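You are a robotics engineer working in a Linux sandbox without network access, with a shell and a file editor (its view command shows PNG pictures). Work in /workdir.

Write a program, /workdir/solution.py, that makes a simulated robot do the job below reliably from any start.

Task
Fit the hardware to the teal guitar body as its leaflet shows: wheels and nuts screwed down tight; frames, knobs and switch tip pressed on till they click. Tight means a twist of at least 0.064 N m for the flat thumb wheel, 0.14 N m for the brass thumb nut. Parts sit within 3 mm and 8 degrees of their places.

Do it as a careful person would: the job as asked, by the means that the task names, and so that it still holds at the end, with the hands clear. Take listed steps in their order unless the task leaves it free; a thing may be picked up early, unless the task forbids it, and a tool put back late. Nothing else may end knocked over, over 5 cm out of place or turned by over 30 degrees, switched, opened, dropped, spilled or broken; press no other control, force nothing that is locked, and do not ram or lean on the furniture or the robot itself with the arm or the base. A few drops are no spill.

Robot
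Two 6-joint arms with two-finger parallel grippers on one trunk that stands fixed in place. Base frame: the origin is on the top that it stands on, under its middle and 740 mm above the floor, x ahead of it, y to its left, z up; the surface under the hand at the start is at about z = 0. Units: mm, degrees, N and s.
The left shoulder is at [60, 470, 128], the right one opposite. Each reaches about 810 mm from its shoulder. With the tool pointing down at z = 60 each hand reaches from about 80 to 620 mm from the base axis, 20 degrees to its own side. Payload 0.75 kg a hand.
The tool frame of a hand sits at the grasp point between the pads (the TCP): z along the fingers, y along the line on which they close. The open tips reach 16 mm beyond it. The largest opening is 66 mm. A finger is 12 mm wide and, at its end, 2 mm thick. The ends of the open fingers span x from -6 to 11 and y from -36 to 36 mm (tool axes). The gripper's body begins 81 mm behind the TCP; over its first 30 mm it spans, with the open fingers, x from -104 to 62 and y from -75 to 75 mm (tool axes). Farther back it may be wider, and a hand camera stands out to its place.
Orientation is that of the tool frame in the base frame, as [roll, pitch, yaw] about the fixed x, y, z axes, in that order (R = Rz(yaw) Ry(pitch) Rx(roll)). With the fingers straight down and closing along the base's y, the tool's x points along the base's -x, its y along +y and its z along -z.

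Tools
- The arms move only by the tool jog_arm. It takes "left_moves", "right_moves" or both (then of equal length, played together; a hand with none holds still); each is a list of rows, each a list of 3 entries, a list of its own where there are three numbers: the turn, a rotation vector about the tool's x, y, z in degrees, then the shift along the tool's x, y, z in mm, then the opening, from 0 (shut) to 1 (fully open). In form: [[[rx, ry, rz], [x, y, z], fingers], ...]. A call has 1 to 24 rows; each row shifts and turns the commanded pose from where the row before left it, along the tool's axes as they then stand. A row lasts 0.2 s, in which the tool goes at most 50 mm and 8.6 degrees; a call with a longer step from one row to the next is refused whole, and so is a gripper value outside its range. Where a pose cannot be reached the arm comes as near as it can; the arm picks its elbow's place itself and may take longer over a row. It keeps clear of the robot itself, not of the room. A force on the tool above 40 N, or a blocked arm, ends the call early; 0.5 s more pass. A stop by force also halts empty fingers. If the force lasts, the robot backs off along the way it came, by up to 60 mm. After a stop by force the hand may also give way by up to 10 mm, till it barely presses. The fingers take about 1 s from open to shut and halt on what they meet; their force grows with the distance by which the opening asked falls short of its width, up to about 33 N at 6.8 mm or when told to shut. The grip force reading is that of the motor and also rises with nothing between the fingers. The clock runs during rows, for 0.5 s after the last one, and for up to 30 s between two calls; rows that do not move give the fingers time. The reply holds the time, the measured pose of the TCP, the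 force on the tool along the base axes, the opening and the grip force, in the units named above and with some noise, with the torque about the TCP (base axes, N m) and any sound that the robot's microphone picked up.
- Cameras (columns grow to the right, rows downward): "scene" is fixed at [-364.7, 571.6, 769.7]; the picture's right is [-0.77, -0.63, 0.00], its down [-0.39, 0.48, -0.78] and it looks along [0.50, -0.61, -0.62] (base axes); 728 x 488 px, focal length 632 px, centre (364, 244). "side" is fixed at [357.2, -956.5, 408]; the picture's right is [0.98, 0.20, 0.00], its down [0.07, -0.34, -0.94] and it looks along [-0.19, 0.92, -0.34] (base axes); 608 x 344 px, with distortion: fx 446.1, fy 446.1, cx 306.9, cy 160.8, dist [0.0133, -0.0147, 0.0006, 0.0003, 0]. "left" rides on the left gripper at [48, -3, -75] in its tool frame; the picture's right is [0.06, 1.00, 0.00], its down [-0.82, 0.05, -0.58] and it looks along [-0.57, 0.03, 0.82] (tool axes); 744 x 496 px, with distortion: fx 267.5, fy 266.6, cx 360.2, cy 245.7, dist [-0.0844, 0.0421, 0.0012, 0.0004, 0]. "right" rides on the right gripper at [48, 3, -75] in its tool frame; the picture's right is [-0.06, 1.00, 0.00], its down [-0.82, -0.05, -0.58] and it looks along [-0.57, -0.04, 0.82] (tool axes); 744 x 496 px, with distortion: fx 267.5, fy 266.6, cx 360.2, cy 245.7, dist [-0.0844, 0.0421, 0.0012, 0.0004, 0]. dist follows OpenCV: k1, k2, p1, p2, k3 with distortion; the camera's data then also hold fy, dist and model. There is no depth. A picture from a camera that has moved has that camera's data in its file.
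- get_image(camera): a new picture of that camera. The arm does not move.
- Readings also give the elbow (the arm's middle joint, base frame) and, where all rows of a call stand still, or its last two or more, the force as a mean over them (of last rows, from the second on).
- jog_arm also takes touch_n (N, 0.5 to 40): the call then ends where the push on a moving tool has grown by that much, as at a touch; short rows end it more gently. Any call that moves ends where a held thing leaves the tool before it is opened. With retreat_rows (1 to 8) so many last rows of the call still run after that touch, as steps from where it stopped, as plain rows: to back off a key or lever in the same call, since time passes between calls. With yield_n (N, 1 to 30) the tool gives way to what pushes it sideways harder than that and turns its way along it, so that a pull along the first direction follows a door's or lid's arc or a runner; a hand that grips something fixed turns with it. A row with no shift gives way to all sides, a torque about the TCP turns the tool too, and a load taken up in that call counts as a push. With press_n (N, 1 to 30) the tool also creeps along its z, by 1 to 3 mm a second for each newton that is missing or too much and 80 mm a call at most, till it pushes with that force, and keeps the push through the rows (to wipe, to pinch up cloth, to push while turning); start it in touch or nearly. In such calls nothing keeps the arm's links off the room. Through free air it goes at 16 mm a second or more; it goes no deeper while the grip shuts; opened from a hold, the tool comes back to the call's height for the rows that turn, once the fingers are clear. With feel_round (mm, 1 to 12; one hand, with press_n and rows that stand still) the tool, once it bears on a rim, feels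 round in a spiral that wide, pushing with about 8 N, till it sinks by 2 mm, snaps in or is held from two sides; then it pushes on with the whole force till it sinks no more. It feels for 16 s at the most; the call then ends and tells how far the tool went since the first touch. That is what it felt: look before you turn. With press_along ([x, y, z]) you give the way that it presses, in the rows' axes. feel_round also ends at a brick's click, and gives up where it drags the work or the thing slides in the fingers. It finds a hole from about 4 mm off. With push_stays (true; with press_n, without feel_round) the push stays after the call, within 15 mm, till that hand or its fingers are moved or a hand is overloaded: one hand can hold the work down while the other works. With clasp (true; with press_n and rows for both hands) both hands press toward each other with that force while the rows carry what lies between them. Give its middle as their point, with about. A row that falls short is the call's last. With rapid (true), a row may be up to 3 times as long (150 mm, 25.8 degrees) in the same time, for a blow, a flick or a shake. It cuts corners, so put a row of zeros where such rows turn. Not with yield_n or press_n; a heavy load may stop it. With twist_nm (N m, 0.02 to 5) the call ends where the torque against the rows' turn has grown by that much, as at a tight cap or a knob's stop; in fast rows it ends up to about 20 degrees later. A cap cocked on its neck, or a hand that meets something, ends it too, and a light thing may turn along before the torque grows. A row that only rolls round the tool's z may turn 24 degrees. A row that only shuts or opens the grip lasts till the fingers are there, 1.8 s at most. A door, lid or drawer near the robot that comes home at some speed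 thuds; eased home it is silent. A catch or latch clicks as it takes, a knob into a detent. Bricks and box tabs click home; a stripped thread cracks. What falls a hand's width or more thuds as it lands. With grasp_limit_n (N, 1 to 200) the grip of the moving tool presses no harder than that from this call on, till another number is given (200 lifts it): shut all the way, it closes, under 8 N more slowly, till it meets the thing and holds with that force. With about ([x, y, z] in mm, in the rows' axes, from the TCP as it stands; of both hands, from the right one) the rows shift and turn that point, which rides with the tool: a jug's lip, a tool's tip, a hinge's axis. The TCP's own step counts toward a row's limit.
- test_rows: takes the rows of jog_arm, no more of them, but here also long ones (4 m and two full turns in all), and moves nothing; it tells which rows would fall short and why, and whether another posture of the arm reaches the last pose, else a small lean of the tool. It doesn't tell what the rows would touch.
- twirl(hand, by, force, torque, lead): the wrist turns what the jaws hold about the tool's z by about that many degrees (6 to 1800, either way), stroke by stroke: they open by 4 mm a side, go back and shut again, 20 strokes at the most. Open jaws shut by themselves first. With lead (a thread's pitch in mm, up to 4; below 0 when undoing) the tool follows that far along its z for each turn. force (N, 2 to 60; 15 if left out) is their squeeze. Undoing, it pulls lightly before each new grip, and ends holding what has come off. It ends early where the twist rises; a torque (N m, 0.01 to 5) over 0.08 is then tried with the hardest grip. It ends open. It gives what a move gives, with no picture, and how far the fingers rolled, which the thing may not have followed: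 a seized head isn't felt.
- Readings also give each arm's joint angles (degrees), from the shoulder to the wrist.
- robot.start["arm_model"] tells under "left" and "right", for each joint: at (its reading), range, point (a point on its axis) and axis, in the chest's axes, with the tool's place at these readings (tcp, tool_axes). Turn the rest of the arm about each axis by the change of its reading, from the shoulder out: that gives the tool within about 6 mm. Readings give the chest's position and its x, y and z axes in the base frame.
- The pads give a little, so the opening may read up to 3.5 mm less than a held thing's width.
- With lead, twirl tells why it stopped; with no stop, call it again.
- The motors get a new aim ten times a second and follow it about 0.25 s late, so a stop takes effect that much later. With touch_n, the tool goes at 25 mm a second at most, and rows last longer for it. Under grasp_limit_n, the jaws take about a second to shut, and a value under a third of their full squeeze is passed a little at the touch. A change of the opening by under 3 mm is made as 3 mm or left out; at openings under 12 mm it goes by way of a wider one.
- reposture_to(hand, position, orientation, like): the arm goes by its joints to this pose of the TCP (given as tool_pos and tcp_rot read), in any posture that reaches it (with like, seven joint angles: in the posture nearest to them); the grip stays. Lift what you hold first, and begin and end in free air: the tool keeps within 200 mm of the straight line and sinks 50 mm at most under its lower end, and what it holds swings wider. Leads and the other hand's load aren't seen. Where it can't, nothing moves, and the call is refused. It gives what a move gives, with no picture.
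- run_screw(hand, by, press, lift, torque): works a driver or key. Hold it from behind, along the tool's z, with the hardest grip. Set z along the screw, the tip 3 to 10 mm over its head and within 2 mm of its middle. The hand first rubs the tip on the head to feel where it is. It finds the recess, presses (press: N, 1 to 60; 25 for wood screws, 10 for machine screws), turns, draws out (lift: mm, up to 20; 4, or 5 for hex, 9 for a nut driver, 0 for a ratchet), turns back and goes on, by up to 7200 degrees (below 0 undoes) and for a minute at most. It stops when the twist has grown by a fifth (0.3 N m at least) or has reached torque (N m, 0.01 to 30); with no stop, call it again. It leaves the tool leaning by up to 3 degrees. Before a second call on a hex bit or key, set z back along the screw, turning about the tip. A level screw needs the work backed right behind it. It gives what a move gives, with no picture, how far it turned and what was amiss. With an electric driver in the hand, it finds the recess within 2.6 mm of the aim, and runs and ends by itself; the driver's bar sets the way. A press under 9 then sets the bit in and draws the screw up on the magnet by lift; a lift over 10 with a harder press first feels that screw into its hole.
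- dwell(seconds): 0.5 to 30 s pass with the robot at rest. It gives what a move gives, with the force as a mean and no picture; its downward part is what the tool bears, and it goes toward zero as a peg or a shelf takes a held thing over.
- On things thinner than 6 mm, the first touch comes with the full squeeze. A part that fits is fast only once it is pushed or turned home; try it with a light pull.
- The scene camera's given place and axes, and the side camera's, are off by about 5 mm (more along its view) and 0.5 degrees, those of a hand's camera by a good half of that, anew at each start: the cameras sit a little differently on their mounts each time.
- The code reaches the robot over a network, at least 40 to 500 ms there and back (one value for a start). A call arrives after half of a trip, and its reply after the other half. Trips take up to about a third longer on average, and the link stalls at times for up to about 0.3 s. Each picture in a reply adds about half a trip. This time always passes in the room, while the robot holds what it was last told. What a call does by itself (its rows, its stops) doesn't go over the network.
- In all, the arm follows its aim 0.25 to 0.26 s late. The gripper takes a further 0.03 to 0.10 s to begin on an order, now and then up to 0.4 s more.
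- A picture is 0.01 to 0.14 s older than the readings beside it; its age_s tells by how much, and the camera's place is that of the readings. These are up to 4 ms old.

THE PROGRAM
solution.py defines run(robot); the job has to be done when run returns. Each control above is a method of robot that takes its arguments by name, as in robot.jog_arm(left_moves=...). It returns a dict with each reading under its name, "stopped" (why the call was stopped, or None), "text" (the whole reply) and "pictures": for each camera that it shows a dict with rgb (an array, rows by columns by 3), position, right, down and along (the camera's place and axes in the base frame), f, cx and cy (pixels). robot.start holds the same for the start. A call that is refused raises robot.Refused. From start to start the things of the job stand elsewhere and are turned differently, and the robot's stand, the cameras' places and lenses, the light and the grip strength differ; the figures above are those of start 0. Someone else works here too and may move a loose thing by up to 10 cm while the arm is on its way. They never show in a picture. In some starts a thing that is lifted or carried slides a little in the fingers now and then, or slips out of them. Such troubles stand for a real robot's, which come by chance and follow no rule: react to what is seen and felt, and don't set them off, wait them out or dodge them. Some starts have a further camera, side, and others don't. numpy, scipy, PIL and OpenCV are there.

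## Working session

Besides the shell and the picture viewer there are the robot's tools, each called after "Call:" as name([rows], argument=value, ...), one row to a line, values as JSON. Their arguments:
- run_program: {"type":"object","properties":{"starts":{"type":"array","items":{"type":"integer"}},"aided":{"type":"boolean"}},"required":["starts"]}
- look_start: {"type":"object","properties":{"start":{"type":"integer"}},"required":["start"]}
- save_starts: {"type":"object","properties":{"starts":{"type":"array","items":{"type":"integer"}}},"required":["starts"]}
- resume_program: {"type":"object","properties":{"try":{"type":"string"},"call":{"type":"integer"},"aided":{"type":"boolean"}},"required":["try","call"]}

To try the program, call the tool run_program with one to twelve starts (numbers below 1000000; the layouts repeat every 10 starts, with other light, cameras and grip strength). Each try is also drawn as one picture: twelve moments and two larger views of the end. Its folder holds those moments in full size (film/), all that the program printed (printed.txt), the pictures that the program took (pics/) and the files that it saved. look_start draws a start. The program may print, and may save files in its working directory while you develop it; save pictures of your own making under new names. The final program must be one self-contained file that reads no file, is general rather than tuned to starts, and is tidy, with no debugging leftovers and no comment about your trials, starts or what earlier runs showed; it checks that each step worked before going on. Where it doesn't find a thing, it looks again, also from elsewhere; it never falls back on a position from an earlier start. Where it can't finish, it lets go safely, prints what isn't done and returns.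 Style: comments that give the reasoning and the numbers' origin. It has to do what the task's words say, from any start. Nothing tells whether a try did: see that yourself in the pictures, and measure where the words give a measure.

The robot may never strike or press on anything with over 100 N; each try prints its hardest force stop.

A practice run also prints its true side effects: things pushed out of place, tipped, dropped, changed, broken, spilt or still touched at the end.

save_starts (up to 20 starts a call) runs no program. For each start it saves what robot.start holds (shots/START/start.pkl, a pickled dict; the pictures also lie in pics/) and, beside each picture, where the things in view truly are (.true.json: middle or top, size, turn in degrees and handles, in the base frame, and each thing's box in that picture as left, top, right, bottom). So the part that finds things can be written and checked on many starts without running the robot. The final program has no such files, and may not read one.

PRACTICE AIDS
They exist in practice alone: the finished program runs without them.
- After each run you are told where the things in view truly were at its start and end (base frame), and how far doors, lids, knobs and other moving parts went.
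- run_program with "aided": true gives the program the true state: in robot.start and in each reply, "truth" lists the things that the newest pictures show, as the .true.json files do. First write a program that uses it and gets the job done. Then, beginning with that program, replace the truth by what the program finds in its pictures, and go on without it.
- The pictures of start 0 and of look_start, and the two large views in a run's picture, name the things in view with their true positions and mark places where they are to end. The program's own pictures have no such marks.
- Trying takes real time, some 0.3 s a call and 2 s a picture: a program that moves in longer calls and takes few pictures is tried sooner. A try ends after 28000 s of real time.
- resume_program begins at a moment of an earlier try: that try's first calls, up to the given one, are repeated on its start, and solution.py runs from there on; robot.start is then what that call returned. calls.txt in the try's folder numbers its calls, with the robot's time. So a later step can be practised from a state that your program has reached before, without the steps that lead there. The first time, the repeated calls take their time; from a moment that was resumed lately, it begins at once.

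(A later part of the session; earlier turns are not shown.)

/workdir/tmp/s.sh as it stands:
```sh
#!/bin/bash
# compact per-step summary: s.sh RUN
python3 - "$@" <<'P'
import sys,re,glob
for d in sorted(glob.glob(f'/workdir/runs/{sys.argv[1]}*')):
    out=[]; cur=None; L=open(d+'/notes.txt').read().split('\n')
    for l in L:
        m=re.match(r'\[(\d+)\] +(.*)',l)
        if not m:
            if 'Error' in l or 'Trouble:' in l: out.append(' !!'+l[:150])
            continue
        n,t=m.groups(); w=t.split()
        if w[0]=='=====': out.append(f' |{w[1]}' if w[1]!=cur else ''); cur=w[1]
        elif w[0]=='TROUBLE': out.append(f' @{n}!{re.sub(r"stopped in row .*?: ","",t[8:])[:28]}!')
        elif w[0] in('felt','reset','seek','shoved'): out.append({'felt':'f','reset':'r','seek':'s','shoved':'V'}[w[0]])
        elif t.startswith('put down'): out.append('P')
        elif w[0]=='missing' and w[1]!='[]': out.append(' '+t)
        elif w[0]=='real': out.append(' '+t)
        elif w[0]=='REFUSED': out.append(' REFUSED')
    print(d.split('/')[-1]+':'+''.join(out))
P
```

Call:
run_program(starts=[148,149,150,151,152,153], aided=true)

```text
start 148: the program ran to its end; ended at 523 s after 386 calls; force stops 0; side effects: none; picture: runs/033_start148/film.png
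truly, at the start (base frame, mm): silver pickup middle [96.0, 89.0, 17.0], turned -127.0 degrees; black pickup middle [95.0, 297.0, 17.0], turned -166.0 degrees; silver bridge middle [249.0, -443.0, 7.0], turned 172.0 degrees; black tailpiece middle [247.0, -293.0, 6.0], turned 143.0 degrees; black switch ring middle [516.0, 269.0, 16.0], turned -63.0 degrees; white pickguard middle [467.0, 361.0, 16.0], turned -63.0 degrees; cream pickup frame middle [262.0, 274.0, 5.0], turned -91.0 degrees; cream pickup frame middle [375.0, 327.0, 5.0], turned 6.0 degrees; flat thumb wheel middle [332.0, -317.0, 15.0], turned -87.0 degrees; brass thumb nut middle [519.0, -317.0, 6.0], turned 167.0 degrees; flat thumb wheel middle [387.0, -314.0, 15.0], turned -87.0 degrees; brass thumb nut middle [384.0, -447.0, 12.0], turned -165.0 degrees; gold guitar knob middle [27.0, -160.0, 8.0], turned 134.0 degrees; gold guitar knob middle [124.0, -153.0, 8.0], turned -51.0 degrees; black guitar knob middle [172.0, -267.0, 8.0], turned -52.0 degrees; black guitar knob middle [63.0, -291.0, 8.0], turned 115.0 degrees
truly, at the end (base frame, mm): silver pickup middle [339.0, 29.0, 41.0], turned 90.0 degrees; black pickup middle [339.0, -57.0, 41.0], turned 90.0 degrees; silver bridge middle [249.0, -443.0, 7.0], turned 172.0 degrees; black tailpiece middle [247.0, -293.0, 6.0], turned 143.0 degrees; black switch ring middle [516.0, 269.0, 16.0], turned -63.0 degrees; white pickguard middle [467.0, 361.0, 16.0], turned -63.0 degrees; cream pickup frame middle [262.0, 274.0, 5.0], turned -91.0 degrees; cream pickup frame middle [375.0, 327.0, 5.0], turned 6.0 degrees; flat thumb wheel middle [332.0, -317.0, 15.0], turned -87.0 degrees; brass thumb nut middle [519.0, -317.0, 6.0], turned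 167.0 degrees; flat thumb wheel middle [387.0, -314.0, 15.0], turned -87.0 degrees; brass thumb nut middle [384.0, -447.0, 12.0], turned -165.0 degrees; gold guitar knob middle [27.0, -160.0, 8.0], turned 134.0 degrees; gold guitar knob middle [124.0, -153.0, 8.0], turned -51.0 degrees; black guitar knob middle [172.0, -267.0, 8.0], turned -52.0 degrees; black guitar knob middle [63.0, -291.0, 8.0], turned 115.0 degrees

start 149: the program ran to its end; ended at 1071 s after 616 calls; force stops 0; side effects: none; picture: runs/033_start149/film.png
truly, at the start (base frame, mm): silver pickup middle [64.0, 274.0, 17.0], turned 21.0 degrees; black pickup middle [87.0, 90.0, 17.0], turned -35.0 degrees; silver bridge middle [501.0, -380.0, 7.0], turned 24.0 degrees; black tailpiece middle [116.0, -132.0, 6.0], turned 70.0 degrees; black switch ring middle [504.0, 257.0, 16.0], turned -111.0 degrees; white pickguard middle [540.0, 356.0, 16.0], turned -111.0 degrees; cream pickup frame middle [289.0, 254.0, 5.0], turned 94.0 degrees; cream pickup frame middle [240.0, 384.0, 5.0], turned 112.0 degrees; flat thumb wheel middle [334.0, -330.0, 15.0], turned -94.0 degrees; brass thumb nut middle [319.0, -426.0, 12.0], turned 142.0 degrees; flat thumb wheel middle [388.0, -333.0, 15.0], turned -94.0 degrees; brass thumb nut middle [386.0, -266.0, 6.0], turned -103.0 degrees; gold guitar knob middle [257.0, -292.0, 8.0], turned -178.0 degrees; gold guitar knob middle [303.0, -266.0, 8.0], turned -24.0 degrees; black guitar knob middle [478.0, -459.0, 8.0], turned -63.0 degrees; black guitar knob middle [140.0, -280.0, 8.0], turned -59.0 degrees
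truly, at the end (base frame, mm): silver pickup middle [214.0, 185.0, 19.0], turned 30.0 degrees; black pickup middle [340.0, -58.0, 41.0], turned 91.0 degrees; silver bridge middle [501.0, -380.0, 7.0], turned 24.0 degrees; black tailpiece middle [116.0, -132.0, 6.0], turned 70.0 degrees; black switch ring middle [504.0, 257.0, 16.0], turned -111.0 degrees; white pickguard middle [540.0, 356.0, 16.0], turned -111.0 degrees; cream pickup frame middle [289.0, 254.0, 5.0], turned 94.0 degrees; cream pickup frame middle [240.0, 382.0, 5.0], turned 112.0 degrees; flat thumb wheel middle [334.0, -330.0, 15.0], turned -94.0 degrees; brass thumb nut middle [319.0, -426.0, 12.0], turned 142.0 degrees; flat thumb wheel middle [388.0, -333.0, 15.0], turned -94.0 degrees; brass thumb nut middle [386.0, -266.0, 6.0], turned -103.0 degrees; gold guitar knob middle [257.0, -292.0, 8.0], turned -178.0 degrees; gold guitar knob middle [303.0, -266.0, 8.0], turned -24.0 degrees; black guitar knob middle [478.0, -459.0, 8.0], turned -63.0 degrees; black guitar knob middle [140.0, -280.0, 8.0], turned -59.0 degrees
failed 0 the grip does not suit the place

start 150: the program ran to its end; ended at 805 s after 592 calls; force stops 0; side effects: none; picture: runs/033_start150/film.png
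truly, at the start (base frame, mm): silver pickup middle [85.0, 195.0, 17.0], turned 68.0 degrees; black pickup middle [299.0, 230.0, 17.0], turned -29.0 degrees; silver bridge middle [535.0, -346.0, 7.0], turned 93.0 degrees; black tailpiece middle [76.0, -309.0, 6.0], turned -106.0 degrees; black switch ring middle [432.0, 236.0, 16.0], turned -91.0 degrees; white pickguard middle [432.0, 341.0, 16.0], turned -91.0 degrees; cream pickup frame middle [195.0, 278.0, 5.0], turned -61.0 degrees; cream pickup frame middle [315.0, 327.0, 5.0], turned -68.0 degrees; flat thumb wheel middle [363.0, -299.0, 15.0], turned -94.0 degrees; brass thumb nut middle [266.0, -422.0, 6.0], turned -98.0 degrees; flat thumb wheel middle [418.0, -302.0, 15.0], turned -94.0 degrees; brass thumb nut middle [332.0, -426.0, 12.0], turned 137.0 degrees; gold guitar knob middle [191.0, -454.0, 8.0], turned -104.0 degrees; gold guitar knob middle [245.0, -258.0, 8.0], turned -179.0 degrees; black guitar knob middle [138.0, -103.0, 8.0], turned 57.0 degrees; black guitar knob middle [520.0, -270.0, 8.0], turned 73.0 degrees
truly, at the end (base frame, mm): silver pickup middle [339.0, 29.0, 41.0], turned 90.0 degrees; black pickup middle [337.0, 251.0, 35.0], turned 60.0 degrees; silver bridge middle [535.0, -346.0, 7.0], turned 93.0 degrees; black tailpiece middle [76.0, -309.0, 6.0], turned -106.0 degrees; black switch ring middle [432.0, 236.0, 16.0], turned -91.0 degrees; white pickguard middle [432.0, 341.0, 16.0], turned -91.0 degrees; cream pickup frame middle [193.0, 275.0, 5.0], turned -62.0 degrees; cream pickup frame middle [315.0, 327.0, 5.0], turned -68.0 degrees; flat thumb wheel middle [363.0, -299.0, 15.0], turned -94.0 degrees; brass thumb nut middle [266.0, -422.0, 6.0], turned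 -98.0 degrees; flat thumb wheel middle [418.0, -302.0, 15.0], turned -94.0 degrees; brass thumb nut middle [332.0, -426.0, 12.0], turned 137.0 degrees; gold guitar knob middle [191.0, -454.0, 8.0], turned -104.0 degrees; gold guitar knob middle [245.0, -258.0, 8.0], turned -179.0 degrees; black guitar knob middle [138.0, -103.0, 8.0], turned 57.0 degrees; black guitar knob middle [520.0, -270.0, 8.0], turned 73.0 degrees
failed 1 it is nowhere to be seen

start 151: the program ran to its end; ended at 481 s after 344 calls; force stops 0; side effects: none; picture: runs/033_start151/film.png
truly, at the start (base frame, mm): silver pickup middle [317.0, 229.0, 17.0], turned -28.0 degrees; black pickup middle [203.0, 268.0, 17.0], turned -9.0 degrees; silver bridge middle [135.0, -20.0, 7.0], turned 168.0 degrees; black tailpiece middle [255.0, -274.0, 6.0], turned -74.0 degrees; black switch ring middle [450.0, 240.0, 16.0], turned -90.0 degrees; white pickguard middle [448.0, 345.0, 16.0], turned -90.0 degrees; cream pickup frame middle [558.0, 315.0, 5.0], turned 170.0 degrees; cream pickup frame middle [293.0, 336.0, 5.0], turned -142.0 degrees; flat thumb wheel middle [355.0, -311.0, 15.0], turned -92.0 degrees; brass thumb nut middle [544.0, -246.0, 6.0], turned -36.0 degrees; flat thumb wheel middle [410.0, -313.0, 15.0], turned -92.0 degrees; brass thumb nut middle [72.0, -254.0, 6.0], turned 99.0 degrees; gold guitar knob middle [604.0, -350.0, 8.0], turned -155.0 degrees; gold guitar knob middle [47.0, -192.0, 8.0], turned -124.0 degrees; black guitar knob middle [133.0, -267.0, 8.0], turned -155.0 degrees; black guitar knob middle [521.0, -364.0, 8.0], turned -93.0 degrees
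truly, at the end (base frame, mm): silver pickup middle [340.0, 29.0, 41.0], turned 90.0 degrees; black pickup middle [340.0, -58.0, 41.0], turned 90.0 degrees; silver bridge middle [135.0, -20.0, 7.0], turned 168.0 degrees; black tailpiece middle [255.0, -274.0, 6.0], turned -74.0 degrees; black switch ring middle [450.0, 240.0, 16.0], turned -90.0 degrees; white pickguard middle [448.0, 345.0, 16.0], turned -90.0 degrees; cream pickup frame middle [558.0, 315.0, 5.0], turned 170.0 degrees; cream pickup frame middle [293.0, 336.0, 5.0], turned -142.0 degrees; flat thumb wheel middle [355.0, -311.0, 15.0], turned -92.0 degrees; brass thumb nut middle [544.0, -246.0, 6.0], turned -36.0 degrees; flat thumb wheel middle [410.0, -313.0, 15.0], turned -92.0 degrees; brass thumb nut middle [72.0, -254.0, 6.0], turned 99.0 degrees; gold guitar knob middle [604.0, -350.0, 8.0], turned -155.0 degrees; gold guitar knob middle [47.0, -192.0, 8.0], turned -124.0 degrees; black guitar knob middle [133.0, -267.0, 8.0], turned -155.0 degrees; black guitar knob middle [521.0, -364.0, 8.0], turned -93.0 degrees

start 152: the program ran to its end; ended at 336 s after 277 calls; force stops 0; side effects: none; picture: runs/033_start152/film.png
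truly, at the start (base frame, mm): silver pickup middle [120.0, 267.0, 17.0], turned -97.0 degrees; black pickup middle [390.0, 264.0, 17.0], turned 2.0 degrees; silver bridge middle [71.0, -316.0, 7.0], turned -71.0 degrees; black tailpiece middle [250.0, -329.0, 6.0], turned -86.0 degrees; black switch ring middle [496.0, 251.0, 16.0], turned -88.0 degrees; white pickguard middle [489.0, 356.0, 16.0], turned -88.0 degrees; cream pickup frame middle [109.0, -3.0, 5.0], turned -113.0 degrees; cream pickup frame middle [276.0, 237.0, 5.0], turned -67.0 degrees; flat thumb wheel middle [365.0, -305.0, 15.0], turned -90.0 degrees; brass thumb nut middle [328.0, -373.0, 6.0], turned 16.0 degrees; flat thumb wheel middle [420.0, -305.0, 15.0], turned -90.0 degrees; brass thumb nut middle [180.0, -263.0, 6.0], turned -74.0 degrees; gold guitar knob middle [521.0, -454.0, 8.0], turned 127.0 degrees; gold guitar knob middle [136.0, -186.0, 8.0], turned -154.0 degrees; black guitar knob middle [545.0, -348.0, 8.0], turned 35.0 degrees; black guitar knob middle [183.0, -383.0, 8.0], turned 148.0 degrees
truly, at the end (base frame, mm): silver pickup middle [339.0, 29.0, 41.0], turned -90.0 degrees; black pickup middle [340.0, -58.0, 41.0], turned -89.0 degrees; silver bridge middle [71.0, -316.0, 7.0], turned -71.0 degrees; black tailpiece middle [250.0, -329.0, 6.0], turned -86.0 degrees; black switch ring middle [496.0, 251.0, 16.0], turned -88.0 degrees; white pickguard middle [489.0, 356.0, 16.0], turned -88.0 degrees; cream pickup frame middle [109.0, -3.0, 5.0], turned -113.0 degrees; cream pickup frame middle [276.0, 237.0, 5.0], turned -67.0 degrees; flat thumb wheel middle [365.0, -305.0, 15.0], turned -90.0 degrees; brass thumb nut middle [328.0, -373.0, 6.0], turned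 16.0 degrees; flat thumb wheel middle [420.0, -305.0, 15.0], turned -90.0 degrees; brass thumb nut middle [180.0, -263.0, 6.0], turned -74.0 degrees; gold guitar knob middle [521.0, -454.0, 8.0], turned 127.0 degrees; gold guitar knob middle [136.0, -186.0, 8.0], turned -154.0 degrees; black guitar knob middle [545.0, -348.0, 8.0], turned 35.0 degrees; black guitar knob middle [183.0, -383.0, 8.0], turned 148.0 degrees

start 153: the program ran to its end; ended at 412 s after 304 calls; force stops 0; side effects: none; picture: runs/033_start153/film.png
truly, at the start (base frame, mm): silver pickup middle [136.0, 221.0, 17.0], turned -84.0 degrees; black pickup middle [259.0, 302.0, 17.0], turned -7.0 degrees; silver bridge middle [537.0, -322.0, 7.0], turned -69.0 degrees; black tailpiece middle [242.0, -353.0, 6.0], turned -96.0 degrees; black switch ring middle [435.0, 235.0, 16.0], turned -93.0 degrees; white pickguard middle [438.0, 340.0, 16.0], turned -93.0 degrees; cream pickup frame middle [345.0, 242.0, 5.0], turned -91.0 degrees; cream pickup frame middle [566.0, 279.0, 5.0], turned 84.0 degrees; flat thumb wheel middle [365.0, -305.0, 15.0], turned -90.0 degrees; brass thumb nut middle [283.0, -399.0, 6.0], turned 103.0 degrees; flat thumb wheel middle [420.0, -305.0, 15.0], turned -90.0 degrees; brass thumb nut middle [231.0, -453.0, 6.0], turned 74.0 degrees; gold guitar knob middle [133.0, -142.0, 8.0], turned 61.0 degrees; gold guitar knob middle [291.0, -302.0, 8.0], turned -88.0 degrees; black guitar knob middle [9.0, -281.0, 8.0], turned -73.0 degrees; black guitar knob middle [36.0, -175.0, 8.0], turned -143.0 degrees
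truly, at the end (base frame, mm): silver pickup middle [341.0, 28.0, 41.0], turned -90.0 degrees; black pickup middle [340.0, -57.0, 41.0], turned -90.0 degrees; silver bridge middle [537.0, -322.0, 7.0], turned -69.0 degrees; black tailpiece middle [242.0, -353.0, 6.0], turned -96.0 degrees; black switch ring middle [435.0, 235.0, 16.0], turned -93.0 degrees; white pickguard middle [438.0, 340.0, 16.0], turned -93.0 degrees; cream pickup frame middle [345.0, 242.0, 5.0], turned -91.0 degrees; cream pickup frame middle [566.0, 279.0, 5.0], turned 84.0 degrees; flat thumb wheel middle [365.0, -305.0, 15.0], turned -90.0 degrees; brass thumb nut middle [283.0, -399.0, 6.0], turned 103.0 degrees; flat thumb wheel middle [420.0, -305.0, 15.0], turned -90.0 degrees; brass thumb nut middle [231.0, -453.0, 6.0], turned 74.0 degrees; gold guitar knob middle [133.0, -142.0, 8.0], turned 61.0 degrees; gold guitar knob middle [291.0, -302.0, 8.0], turned -88.0 degrees; black guitar knob middle [9.0, -281.0, 8.0], turned -73.0 degrees; black guitar knob middle [36.0, -175.0, 8.0], turned -143.0 degrees
```

```bash
cd /workdir; for n in 148 149 150 151 152 153; do echo "== $n"; grep "DROP\|plan \|TROUBLE\|seek\|spot\|put down\|FAILED\|shut" runs/033_start$n/notes.txt | awk '/DROP/{p=1} p' | sed 's/ tool ([^)]*)//; s/pickup//' | cut -c1-135 | head -$([ $n = 149 -o $n = 150 ] && echo 48 || echo 0); done; bash tmp/s.sh 033
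```

```text
== 148
== 149
[182] DROP 100 (128.2 278.3 183.8|-121.5 -0.2 124.4) T[89.0, 236.0] yaw -5.0 tilt 90 z [0.0, 38.0]
[182] TROUBLE dropped
[201] seek silver  ['(264.0 258.4 34.9|-179.2 -0.8 -86.1)'] T[89.0, 236.0] yaw -5.0 tilt 90 z [0.0, 38.0] T[87.0, 90.0] yaw -35.0 tilt 
[202] plan silver  left 45.3 (264.0 258.4 34.9|-179.2 -0.8 -86.1) regrip (390.0 283.0 34.8|-90.0 0.0 0.0)
[204] spot (5.88 -12.23 -3.15|-0.05 0.04 0.28) z 3.6 1.04 104 T[89.0, 236.0] yaw -5.0 tilt 90 z [0.0, 38.0]
[207] spot (1.80 -4.18 1.92|-0.09 -0.04 0.12) z 1.8 1.09 104 T[89.0, 236.0] yaw -5.0 tilt 90 z [0.0, 38.0]
[212] TROUBLE it is not between the fingers
[231] seek silver  ['(234.4 369.4 35.2|-179.8 1.0 -68.1)'] T[89.0, 236.0] yaw -5.0 tilt 90 z [0.0, 38.0] T[87.0, 90.0] yaw -35.0 tilt 0
[232] plan silver  left 19.7 (234.4 369.4 35.2|-179.8 1.0 -68.1) regrip (390.0 283.0 34.8|-90.0 0.0 0.0)
[234] spot (-7.41 -10.44 -3.29|0.08 -0.16 0.36) z 4.1 1.15 102 T[89.0, 236.0] yaw -5.0 tilt 90 z [0.0, 38.0]
[237] spot (-1.01 2.71 3.14|-0.12 0.05 -0.01) z 1.1 1.07 104 T[89.0, 236.0] yaw -5.0 tilt 90 z [0.0, 38.0]
[246] TROUBLE the fingers have caught something else
[263] seek silver  [] T[89.0, 236.0] yaw -5.0 tilt 90 z [0.0, 38.0] T[87.0, 90.0] yaw -35.0 tilt 0 z [0.0, 34.0]
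[278] seek silver  [] T[89.0, 236.0] yaw -5.0 tilt 90 z [0.0, 38.0] T[87.0, 90.0] yaw -35.0 tilt 0 z [0.0, 34.0]
[375] seek silver  ['(216.5 387.6 19.0|171.0 89.8 102.8)'] T[89.0, 236.0] yaw -5.0 tilt 90 z [0.0, 38.0] T[87.0, 90.0] yaw -35.0 tilt 0
[376] plan silver  left 18.3 (216.5 387.6 19.0|171.0 89.8 102.8) regrip (313.0 420.0 34.8|-90.0 -0.0 -90.0)
[378] spot (4.57 -11.35 -0.69|-0.26 0.00 0.03) z 4.7 1.02 108 T[89.0, 236.0] yaw -5.0 tilt 90 z [0.0, 38.0]
[381] spot (-2.75 -3.34 0.52|0.05 0.01 0.13) z 1.9 1.04 108 T[89.0, 236.0] yaw -5.0 tilt 90 z [0.0, 38.0]
[388] TROUBLE it is not between the fingers
[407] seek silver  [] T[89.0, 236.0] yaw -5.0 tilt 90 z [0.0, 38.0] T[87.0, 90.0] yaw -35.0 tilt 0 z [0.0, 34.0]
[422] seek silver  ['(84.6 233.5 33.5|179.4 0.9 -142.5)'] T[89.0, 236.0] yaw -5.0 tilt 90 z [0.0, 38.0] T[87.0, 90.0] yaw -35.0 tilt 0 
[423] plan silver  left 20.2 (84.6 233.5 33.5|179.4 0.9 -142.5) regrip (398.5 254.7 34.8|90.0 0.0 -30.0)
[426] spot (3.71 -8.53 0.63|0.42 0.09 1.73) z -1.9 0.92 128 T[89.0, 236.0] yaw -5.0 tilt 90 z [0.0, 38.0]
[429] spot (-1.64 0.95 -0.90|-0.02 -0.65 -3.26) z -0.9 0.95 117 T[89.0, 236.0] yaw -5.0 tilt 90 z [0.0, 38.0]
[434] shut 33.3 [ 0.51  1.04 -0.45]
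[449] put down (398.5 254.7 34.8|90.0 0.0 -30.0) sunk 11.1 True
[453] plan silver  left 7.9 (401.1 255.5 34.8|90.0 0.0 -30.0) fit 
[455] spot (6.46 0.08 -6.92|0.18 -8.95 0.99) z -0.4 0.47 343 T[396.0, 245.0] yaw 60.0 tilt 90 z [0.0, 70.0]
[470] seek silver  ['(407.8 232.7 34.4|89.7 -0.0 -120.4)'] T[396.0, 245.0] yaw 60.0 tilt 90 z [0.0, 70.0] T[87.0, 90.0] yaw -35.0 tilt 
[471] plan silver  left 10.0 (407.8 232.7 34.4|89.7 -0.0 -120.4) fit 
[474] spot (1.94 0.41 -2.26|1.33 -0.23 0.81) z -0.8 1.25 299 T[396.0, 245.0] yaw 60.0 tilt 90 z [0.0, 70.0]
[477] spot (-0.93 0.00 -0.28|0.55 0.68 -0.04) z -1.1 1.31 289 T[396.0, 245.0] yaw 60.0 tilt 90 z [0.0, 70.0]
[482] shut 37.2 [-0.2   0.34  0.11]
[494] TROUBLE it did not go onto its place
[506] TROUBLE it did not go onto its place
[522] TROUBLE it did not go onto its place
[535] put down (210.0 180.0 0.0|0.0 0.0 -150.0) sunk -2.2 True
[538] TROUBLE the grip does not suit the place
[538] FAILED the grip does not suit the place
[540] plan black  left 3.7 (79.1 90.7 -0.7|-0.2 -0.2 144.9) fit 
[542] spot (0.99 -0.43 2.30|0.15 0.13 -0.42) z 1.3 1.12 272 T[87.0, 90.0] yaw -35.0 tilt 0 z [0.0, 34.0]
[545] spot (-0.07 0.04 0.03|0.12 0.06 0.09) z 1.2 1.1 272 T[87.0, 90.0] yaw -35.0 tilt 0 z [0.0, 34.0]
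[551] shut 37.2 [-0.56  0.85 -1.  ]
[559] DROP 55 (89.1 91.0 139.1|118.2 -15.2 -100.0) T[82.0, 93.0] yaw -58.0 tilt 0 z [0.0, 34.0]
[559] TROUBLE dropped
[578] seek black  ['(74.6 93.5 -0.5|-0.1 0.1 121.3)'] T[214.0, 185.0] yaw 30.0 tilt 3 z [0.0, 38.0] T[82.0, 93.0] yaw -58.0 tilt 0 z [0
[579] plan black  left 2.8 (74.6 93.5 -0.5|-0.1 0.1 121.3) fit 
[581] spot (0.73 -0.56 1.37|-0.36 0.08 0.17) z 0.7 1.04 272 T[82.0, 93.0] yaw -58.0 tilt 0 z [0.0, 34.0]
== 150
[171] DROP 55 (88.3 206.3 139.5|119.9 11.7 -43.8) T[73.0, 174.0] yaw 36.0 tilt 0 z [0.0, 34.0]
[171] TROUBLE dropped
[191] seek silver  ['(68.3 171.9 -2.4|-0.4 0.0 36.9)'] T[73.0, 174.0] yaw 36.0 tilt 0 z [0.0, 34.0] T[299.0, 230.0] yaw -29.0 tilt 0 z 
[193] plan silver  left 4.7 (68.3 171.9 -2.4|-0.4 0.0 36.9) shove (148.3 191.9 -2.4|-0.4 0.0 36.9)
[196] spot (3.04 -1.45 1.29|-0.04 -0.67 -0.21) z -1.5 1.28 308 T[73.0, 174.0] yaw 36.0 tilt 0 z [0.0, 34.0]
[199] spot (-0.63 0.50 -0.10|-0.45 -0.20 -0.15) z -2.0 1.25 313 T[73.0, 174.0] yaw 36.0 tilt 0 z [0.0, 34.0]
[205] shut 37.6 [-0.36  0.4  -0.87]
[225] seek silver  ['(145.2 194.9 -1.9|0.0 0.2 52.4)'] T[150.0, 197.0] yaw 52.0 tilt 0 z [0.0, 34.0] T[299.0, 230.0] yaw -29.0 tilt 0 z
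[226] plan silver  left 0.2 (145.2 194.9 -1.9|0.0 0.2 52.4) fit 
[228] spot (-0.40 1.61 -1.08|1.54 -0.04 0.00) z -4.0 1.04 290 T[150.0, 197.0] yaw 52.0 tilt 0 z [0.0, 34.0]
[231] spot (0.27 0.59 -0.33|1.19 0.06 0.23) z -5.0 1.06 290 T[150.0, 197.0] yaw 52.0 tilt 0 z [0.0, 34.0]
[236] shut 37.4 [-0.57 -0.26 -0.92]
[265] plan black  left 2.3 (295.9 227.7 -0.8|-0.2 0.1 151.5) fit 
[267] spot (0.35 -1.66 1.09|-0.74 0.03 0.19) z -0.0 1.13 272 T[299.0, 230.0] yaw -29.0 tilt 0 z [0.0, 34.0]
[270] spot (-0.24 -0.22 -0.09|-0.46 0.06 -0.00) z -0.4 1.11 272 T[299.0, 230.0] yaw -29.0 tilt 0 z [0.0, 34.0]
[277] shut 37.4 [ 0.41 -0.57  0.34]
[284] TROUBLE the arm cannot get there
[297] put down (210.0 180.0 0.0|0.0 0.0 -150.0) sunk 13.9 True
[300] TROUBLE it has turned in the fingers
[303] plan black  left 2.3 (210.5 180.0 0.0|0.0 0.0 -150.0) fit 
[305] spot (0.00 15.89 0.13|0.01 0.01 2.55) z 0.1 0.12 272 T[257.0, 248.0] yaw -24.0 tilt 90 z [0.0, 38.0]
[320] seek black  ['(255.2 245.5 34.2|179.6 -0.1 -24.2)'] T[339.0, 29.0] yaw 90.0 tilt 0 z [24.0, 58.0] T[257.0, 248.0] yaw -24.0 tilt 
[321] plan black  left 22.4 (255.2 245.5 34.2|179.6 -0.1 -24.2) regrip (338.5 254.7 34.8|-90.0 0.0 150.0)
[323] spot (1.62 0.70 -1.62|-0.01 0.02 -1.02) z 1.5 0.85 104 T[257.0, 248.0] yaw -24.0 tilt 90 z [0.0, 38.0]
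[326] spot (-4.25 0.02 -0.17|-0.06 -0.05 0.56) z 1.7 0.82 95 T[257.0, 248.0] yaw -24.0 tilt 90 z [0.0, 38.0]
[331] shut 33.2 [-1.61  0.05 -0.42]
[343] put down (338.5 254.7 34.8|-90.0 0.0 150.0) sunk 6.8 True
[347] plan black  right 10.8 (337.9 256.0 34.8|-90.0 0.0 150.0) fit 
[350] spot (-9.56 1.42 -14.69|0.74 15.11 0.23) z 0.9 0.4 347 T[336.0, 251.0] yaw 59.0 tilt 90 z [0.0, 70.0]
[367] seek black  ['(195.9 264.1 35.5|179.7 0.1 -61.0)'] T[339.0, 29.0] yaw 90.0 tilt 0 z [24.0, 58.0] T[337.0, 251.0] yaw 60.0 tilt 90
[368] plan black  left 22.3 (195.9 264.1 35.5|179.7 0.1 -61.0) regrip (338.5 254.7 34.8|-90.0 0.0 150.0)
[370] spot (-9.13 -5.21 -2.36|0.14 -0.20 0.11) z 3.6 0.95 98 T[337.0, 251.0] yaw 60.0 tilt 90 z [0.0, 70.0]
[373] spot (-1.54 3.86 3.06|0.23 0.08 0.12) z 0.7 0.81 104 T[337.0, 251.0] yaw 60.0 tilt 90 z [0.0, 70.0]
[381] TROUBLE the fingers have caught something else
[398] seek black  [] T[339.0, 29.0] yaw 90.0 tilt 0 z [24.0, 58.0] T[337.0, 251.0] yaw 60.0 tilt 90 z [0.0, 70.0]
[413] seek black  [] T[339.0, 29.0] yaw 90.0 tilt 0 z [24.0, 58.0] T[337.0, 251.0] yaw 60.0 tilt 90 z [0.0, 70.0]
[510] seek black  [] T[339.0, 29.0] yaw 90.0 tilt 0 z [24.0, 58.0] T[337.0, 251.0] yaw 60.0 tilt 90 z [0.0, 70.0]
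[590] seek black  [] T[339.0, 29.0] yaw 90.0 tilt 0 z [24.0, 58.0] T[337.0, 251.0] yaw 60.0 tilt 90 z [0.0, 70.0]
[590] TROUBLE it is nowhere to be seen
[590] FAILED it is nowhere to be seen
== 151
== 152
== 153
033_start148: |0 @153!dropped! REFUSEDr @159!the arm cannot get there!sVsP |1Vs @328!dropped!s real 497 cpu 72
033_start149: |0Vs @182!dropped!s @212!it is not between the finger!s @246!the fingers have caught some!sss @388!it is not between the finger!ssPs @494!it did not go onto its place! @506!it did not go onto its place! @522!it did not go onto its place!P @538!the grip does not suit the p! |1 @559!dropped!s real 825 cpu 150
033_start150: |0s @171!dropped!sVs |1r @284!the arm cannot get there!P @300!it has turned in the fingers!sPs @381!the fingers have caught some!ssss @590!it is nowhere to be seen! real 675 cpu 124
033_start151: |0 @152!dropped!s |1 @223!dropped!r @228!the arm cannot get there!sr @247!the arm cannot get there!r @253!the arm cannot get there! REFUSEDr @259!the arm cannot get there!sP real 451 cpu 73
033_start152: |0 @150!dropped!s |1 @219!dropped!s real 350 cpu 49
033_start153: |0 @150!dropped!s @181!the held thing left the tool!s |1 @252!dropped!r @257!the arm cannot get there!s real 379 cpu 51
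```

```bash
cd /workdir && for n in 148 149 150 151; do echo == $n; grep "cand.*pickup (\|seek" runs/033_start$n/notes.txt | grep -v "frame" | awk -F'[][]' '$2>140' | sed 's/pickup//; s/ T\[.*//' | cut -c1-110 | grep -v "(.* -\?[0-9]\.[0-9]|-\?0\.[0-9] " | head -36; done; awk -F'[][]' '$2>=482 && $2<=495' runs/033_start149/notes.txt | cut -c1-150
```

```text
== 148
[176]    cand silver  (90.8 53.4 18.9|-149.9 89.5 81.4) 0.86 1.0 1.8 4
[176]    cand silver  (80.6 39.8 33.0|179.8 -0.6 -128.7) 0.99 0.3 1.6 4
[176]    cand silver  (241.9 251.7 34.9|-179.4 0.5 -92.2) 0.8 0.3 0.0 1
[176] seek silver  ['(80.6 39.8 33.0|179.8 -0.6 -128.7)']
[209]    cand silver  (127.0 150.8 18.4|122.9 90.0 10.2) 0.71 0.0 2.0 4
[209]    cand silver  (112.0 120.4 18.4|179.4 89.7 -113.2) 0.85 1.0 1.1 4
[209]    cand silver  (244.2 259.0 34.5|-179.6 0.3 -92.0) 0.86 0.3 2.6 3
[209] seek silver  ['(127.0 150.8 18.4|122.9 90.0 10.2)']
== 149
[201]    cand silver  (71.8 225.6 17.6|-72.6 89.7 -34.7) 0.89 1.0 1.1 4
[201]    cand silver  (98.5 246.3 17.4|152.4 89.7 10.1) 1.01 1.0 1.2 4
[201]    cand silver  (225.9 357.3 19.2|11.7 89.8 123.4) 0.98 1.0 2.0 2
[201]    cand silver  (214.8 389.3 19.1|22.7 89.7 -45.8) 0.89 0.0 3.8 3
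[201]    cand silver  (263.0 242.1 18.9|153.0 89.9 -113.2) 0.84 0.0 2.9 3
[201]    cand silver  (260.7 276.3 18.6|0.4 89.6 -85.8) 0.88 1.0 2.9 3
[201]    cand silver  (264.0 258.4 34.9|-179.2 -0.8 -86.1) 1.04 0.3 2.1 3
[201]    cand silver  (85.7 236.1 34.4|-179.5 -0.1 -142.2) 1.02 0.3 2.5 4
[201]    cand silver  (217.5 371.9 34.3|179.7 0.3 -67.3) 0.88 0.3 2.1 3
[201]    cand silver  (268.6 258.7 34.8|-179.1 -0.8 -86.0) 1.05 0.3 3.3 3
[201] seek silver  ['(264.0 258.4 34.9|-179.2 -0.8 -86.1)']
[231]    cand silver  (277.6 268.6 18.6|-135.9 89.8 138.1) 1.27 1.0 4.7 4
[231]    cand silver  (280.1 234.3 18.6|85.0 89.9 178.9) 1.19 0.0 4.4 4
[231]    cand silver  (245.4 352.1 19.1|10.0 89.5 122.0) 0.96 1.0 6.7 2
[231]    cand silver  (284.3 253.0 35.1|-179.8 0.3 -86.0) 1.24 0.3 3.7 4
[231]    cand silver  (234.4 369.4 35.2|-179.8 1.0 -68.1) 0.9 0.3 5.0 2
[231]    cand silver  (277.4 254.4 34.4|-179.8 -1.0 -87.8) 0.74 0.3 3.6 4
[231]    cand silver  (290.3 254.5 35.2|179.9 0.1 -86.1) 1.03 0.3 4.2 4
[231] seek silver  ['(234.4 369.4 35.2|-179.8 1.0 -68.1)']
[263]    cand silver  (244.1 365.9 18.9|-92.6 89.8 19.3) 1.23 0.0 3.6 4
[263]    cand silver  (231.6 397.2 18.9|93.6 89.8 25.6) 1.18 1.0 3.5 4
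[263]    cand silver  (272.2 283.9 18.8|-61.4 89.8 -147.7) 0.75 1.0 1.5 2
[263]    cand silver  (237.0 362.4 19.1|45.6 90.0 157.5) 1.04 0.0 4.4 4
[263]    cand silver  (224.5 393.9 19.1|-144.1 89.9 147.8) 1.07 1.0 3.0 4
[263]    cand silver  (274.9 267.4 34.9|-179.6 -0.4 -85.9) 0.86 0.3 1.7 2
[263]    cand silver  (237.2 380.6 35.6|-179.5 0.1 -68.0) 1.06 0.3 4.0 4
[263]    cand silver  (231.0 377.7 35.8|-179.7 0.0 -68.0) 1.04 0.3 4.7 4
[263]    cand silver  (242.8 382.4 35.6|179.8 -0.0 -68.1) 1.06 0.3 4.7 4
[263] seek silver  []
[278]    cand silver  (99.6 247.2 17.7|115.1 89.9 -26.9) 0.95 1.0 0.0 1
[278]    cand silver  (276.0 273.4 19.1|4.3 89.9 -82.0) 0.71 1.0 2.1 2
[278]    cand silver  (278.2 239.4 19.1|-177.1 89.9 -83.3) 0.68 1.0 1.7 2
[278]    cand silver  (237.5 366.0 18.9|105.9 89.9 -142.3) 0.85 1.0 3.9 4
[278]    cand silver  (224.8 397.6 18.9|-73.8 89.9 -142.0) 0.96 1.0 4.1 3
[278]    cand silver  (271.9 257.4 35.4|-179.4 -0.8 -86.1) 0.79 0.3 4.0 2
[278]    cand silver  (279.8 258.0 35.4|-179.3 -0.8 -86.0) 1.19 0.3 0.0 1
== 150
[320]    cand black  (237.4 252.9 18.0|-82.5 89.8 -106.6) 1.02 1.0 1.0 4
[320]    cand black  (268.1 239.2 18.3|104.2 89.8 -99.8) 0.9 1.0 1.1 4
[320]    cand black  (193.4 246.0 18.6|13.2 89.8 131.4) 0.68 1.0 3.7 4
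[320]    cand black  (185.6 264.8 34.7|-179.5 1.3 -61.2) 0.97 0.3 1.9 3
[320]    cand black  (255.2 245.5 34.2|179.6 -0.1 -24.2) 0.75 0.3 1.4 4
[320] seek black  ['(255.2 245.5 34.2|179.6 -0.1 -24.2)']
[367]    cand black  (348.0 239.2 34.8|89.9 -0.0 -119.9) 0.98 1.0 0.9 4
[367]    cand black  (318.8 256.1 34.7|90.1 -0.1 60.0) 1.07 1.0 0.9 4
[367]    cand black  (186.5 282.5 19.0|129.3 89.5 68.0) 0.74 0.0 0.0 1
[367]    cand black  (204.0 250.3 18.5|-40.9 89.6 77.8) 0.87 1.0 0.0 1
[367]    cand black  (312.9 297.2 17.8|-7.7 89.5 104.1) 0.91 1.0 3.2 4
[367]    cand black  (300.4 329.3 18.3|-19.2 90.0 -87.4) 0.75 0.0 3.0 4
[367]    cand black  (195.9 264.1 35.5|179.7 0.1 -61.0) 0.81 0.3 0.0 1
[367]    cand black  (201.4 270.6 35.9|179.8 0.5 -61.1) 0.82 0.3 0.0 1
[367]    cand black  (305.7 314.9 35.3|-179.6 0.5 -68.3) 1.1 0.3 1.7 3
[367]    cand black  (311.5 314.7 34.9|-179.2 0.6 -68.3) 0.81 0.3 4.1 4
[367] seek black  ['(195.9 264.1 35.5|179.7 0.1 -61.0)']
[398]    cand black  (320.2 256.8 34.0|89.3 -0.5 61.1) 1.11 1.0 0.3 3
[398]    cand black  (180.8 288.8 18.3|76.2 89.7 14.9) 1.04 1.0 3.0 4
[398]    cand black  (196.7 258.5 18.3|-92.0 89.7 26.7) 1.01 0.0 3.4 4
[398]    cand black  (290.9 337.7 18.7|-176.8 89.8 115.0) 0.76 1.0 4.0 3
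[398]    cand black  (298.7 304.5 18.4|-174.9 89.8 -63.3) 0.73 0.0 4.3 3
[398]    cand black  (188.1 273.9 35.4|-179.8 -0.0 -61.3) 1.05 0.3 3.9 4
[398]    cand black  (290.7 318.4 34.7|-179.5 -0.2 -68.2) 0.8 0.3 3.5 4
[398]    cand black  (182.7 269.2 35.1|-179.8 -0.0 -61.4) 0.96 0.3 4.1 4
[398]    cand black  (294.6 319.6 34.7|-179.3 -0.3 -68.2) 0.82 0.3 4.1 3
[398]    cand black  (195.4 275.8 35.0|179.8 -0.0 -61.4) 0.81 0.3 3.9 4
[398] seek black  []
[413]    cand black  (320.0 256.7 33.9|89.6 -0.2 61.1) 1.06 1.0 0.4 2
[413]    cand black  (316.3 307.4 18.2|-80.5 89.6 31.2) 0.71 1.0 3.0 4
[413]    cand black  (183.0 268.3 34.9|-179.7 0.3 -61.4) 0.74 0.3 3.5 3
[413] seek black  []
[510]    cand black  (348.2 238.2 34.8|90.2 -0.8 -119.4) 0.79 1.0 1.1 4
[510]    cand black  (319.4 255.6 34.4|89.7 0.4 60.3) 1.03 1.0 1.2 4
[510]    cand black  (187.5 259.4 19.1|-162.9 89.5 -44.7) 0.72 0.0 3.7 4
[510]    cand black  (315.7 303.7 19.6|-1.3 89.4 110.5) 0.9 1.0 3.8 4
== 151
[244]    cand black  (174.8 256.1 18.8|-22.9 89.8 146.8) 1.14 1.0 1.5 4
[244]    cand black  (141.6 262.3 18.9|141.6 89.9 131.1) 1.12 1.0 1.3 4
[244]    cand black  (157.8 258.8 34.5|179.9 0.1 -9.3) 0.68 0.3 3.3 4
[244] seek black  ['(157.8 258.8 34.5|179.9 0.1 -9.3)']
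[281]    cand black  (182.3 253.3 19.0|36.5 89.8 -168.7) 0.91 0.0 1.1 4
[281]    cand black  (151.9 267.6 19.1|-165.4 89.8 170.3) 1.03 1.0 1.1 4
[281]    cand black  (169.9 259.4 34.1|-179.9 0.5 -24.6) 0.83 0.3 1.1 4
[281] seek black  ['(182.3 253.3 19.0|36.5 89.8 -168.7)']
[482] shut 37.2 [-0.2   0.34  0.11]
[486] in hand (-0.76 0.06 -1.03|0.39 0.20 0.14) 0.66 248 w 37.2
[486]   body (-2.32 -1.24 0.62|0.01 0.84 -0.16) 0.96 344
[488] in hand (-0.81 0.08 -0.87|0.36 0.46 0.08) 0.67 498 w 37.2
[488]   body (0.14 0.04 -0.16|0.07 -0.01 -0.03) 0.95 314
[490] in hand (-0.82 0.08 -0.84|0.37 0.53 0.09) 0.66 747 w 37.2
[490]   body (0.19 0.13 -0.09|0.01 0.01 -0.01) 0.96 283
[491] hover [0.23 0.59 3.24]
[492]     lower 7.0 [ 0.84 -0.52 -1.21] [-1.8  3.3  2.5]
[494]     lower 7.0 [-5.37 -0.27 -9.95] [ 2.51 -1.85  7.03]
[494] lowered [-5.37 -0.27 -9.95] of 17.7 T[338.0, 28.0] yaw -89.0 tilt 11 z [27.0, 74.0]
[494] TROUBLE it did not go onto its place
```

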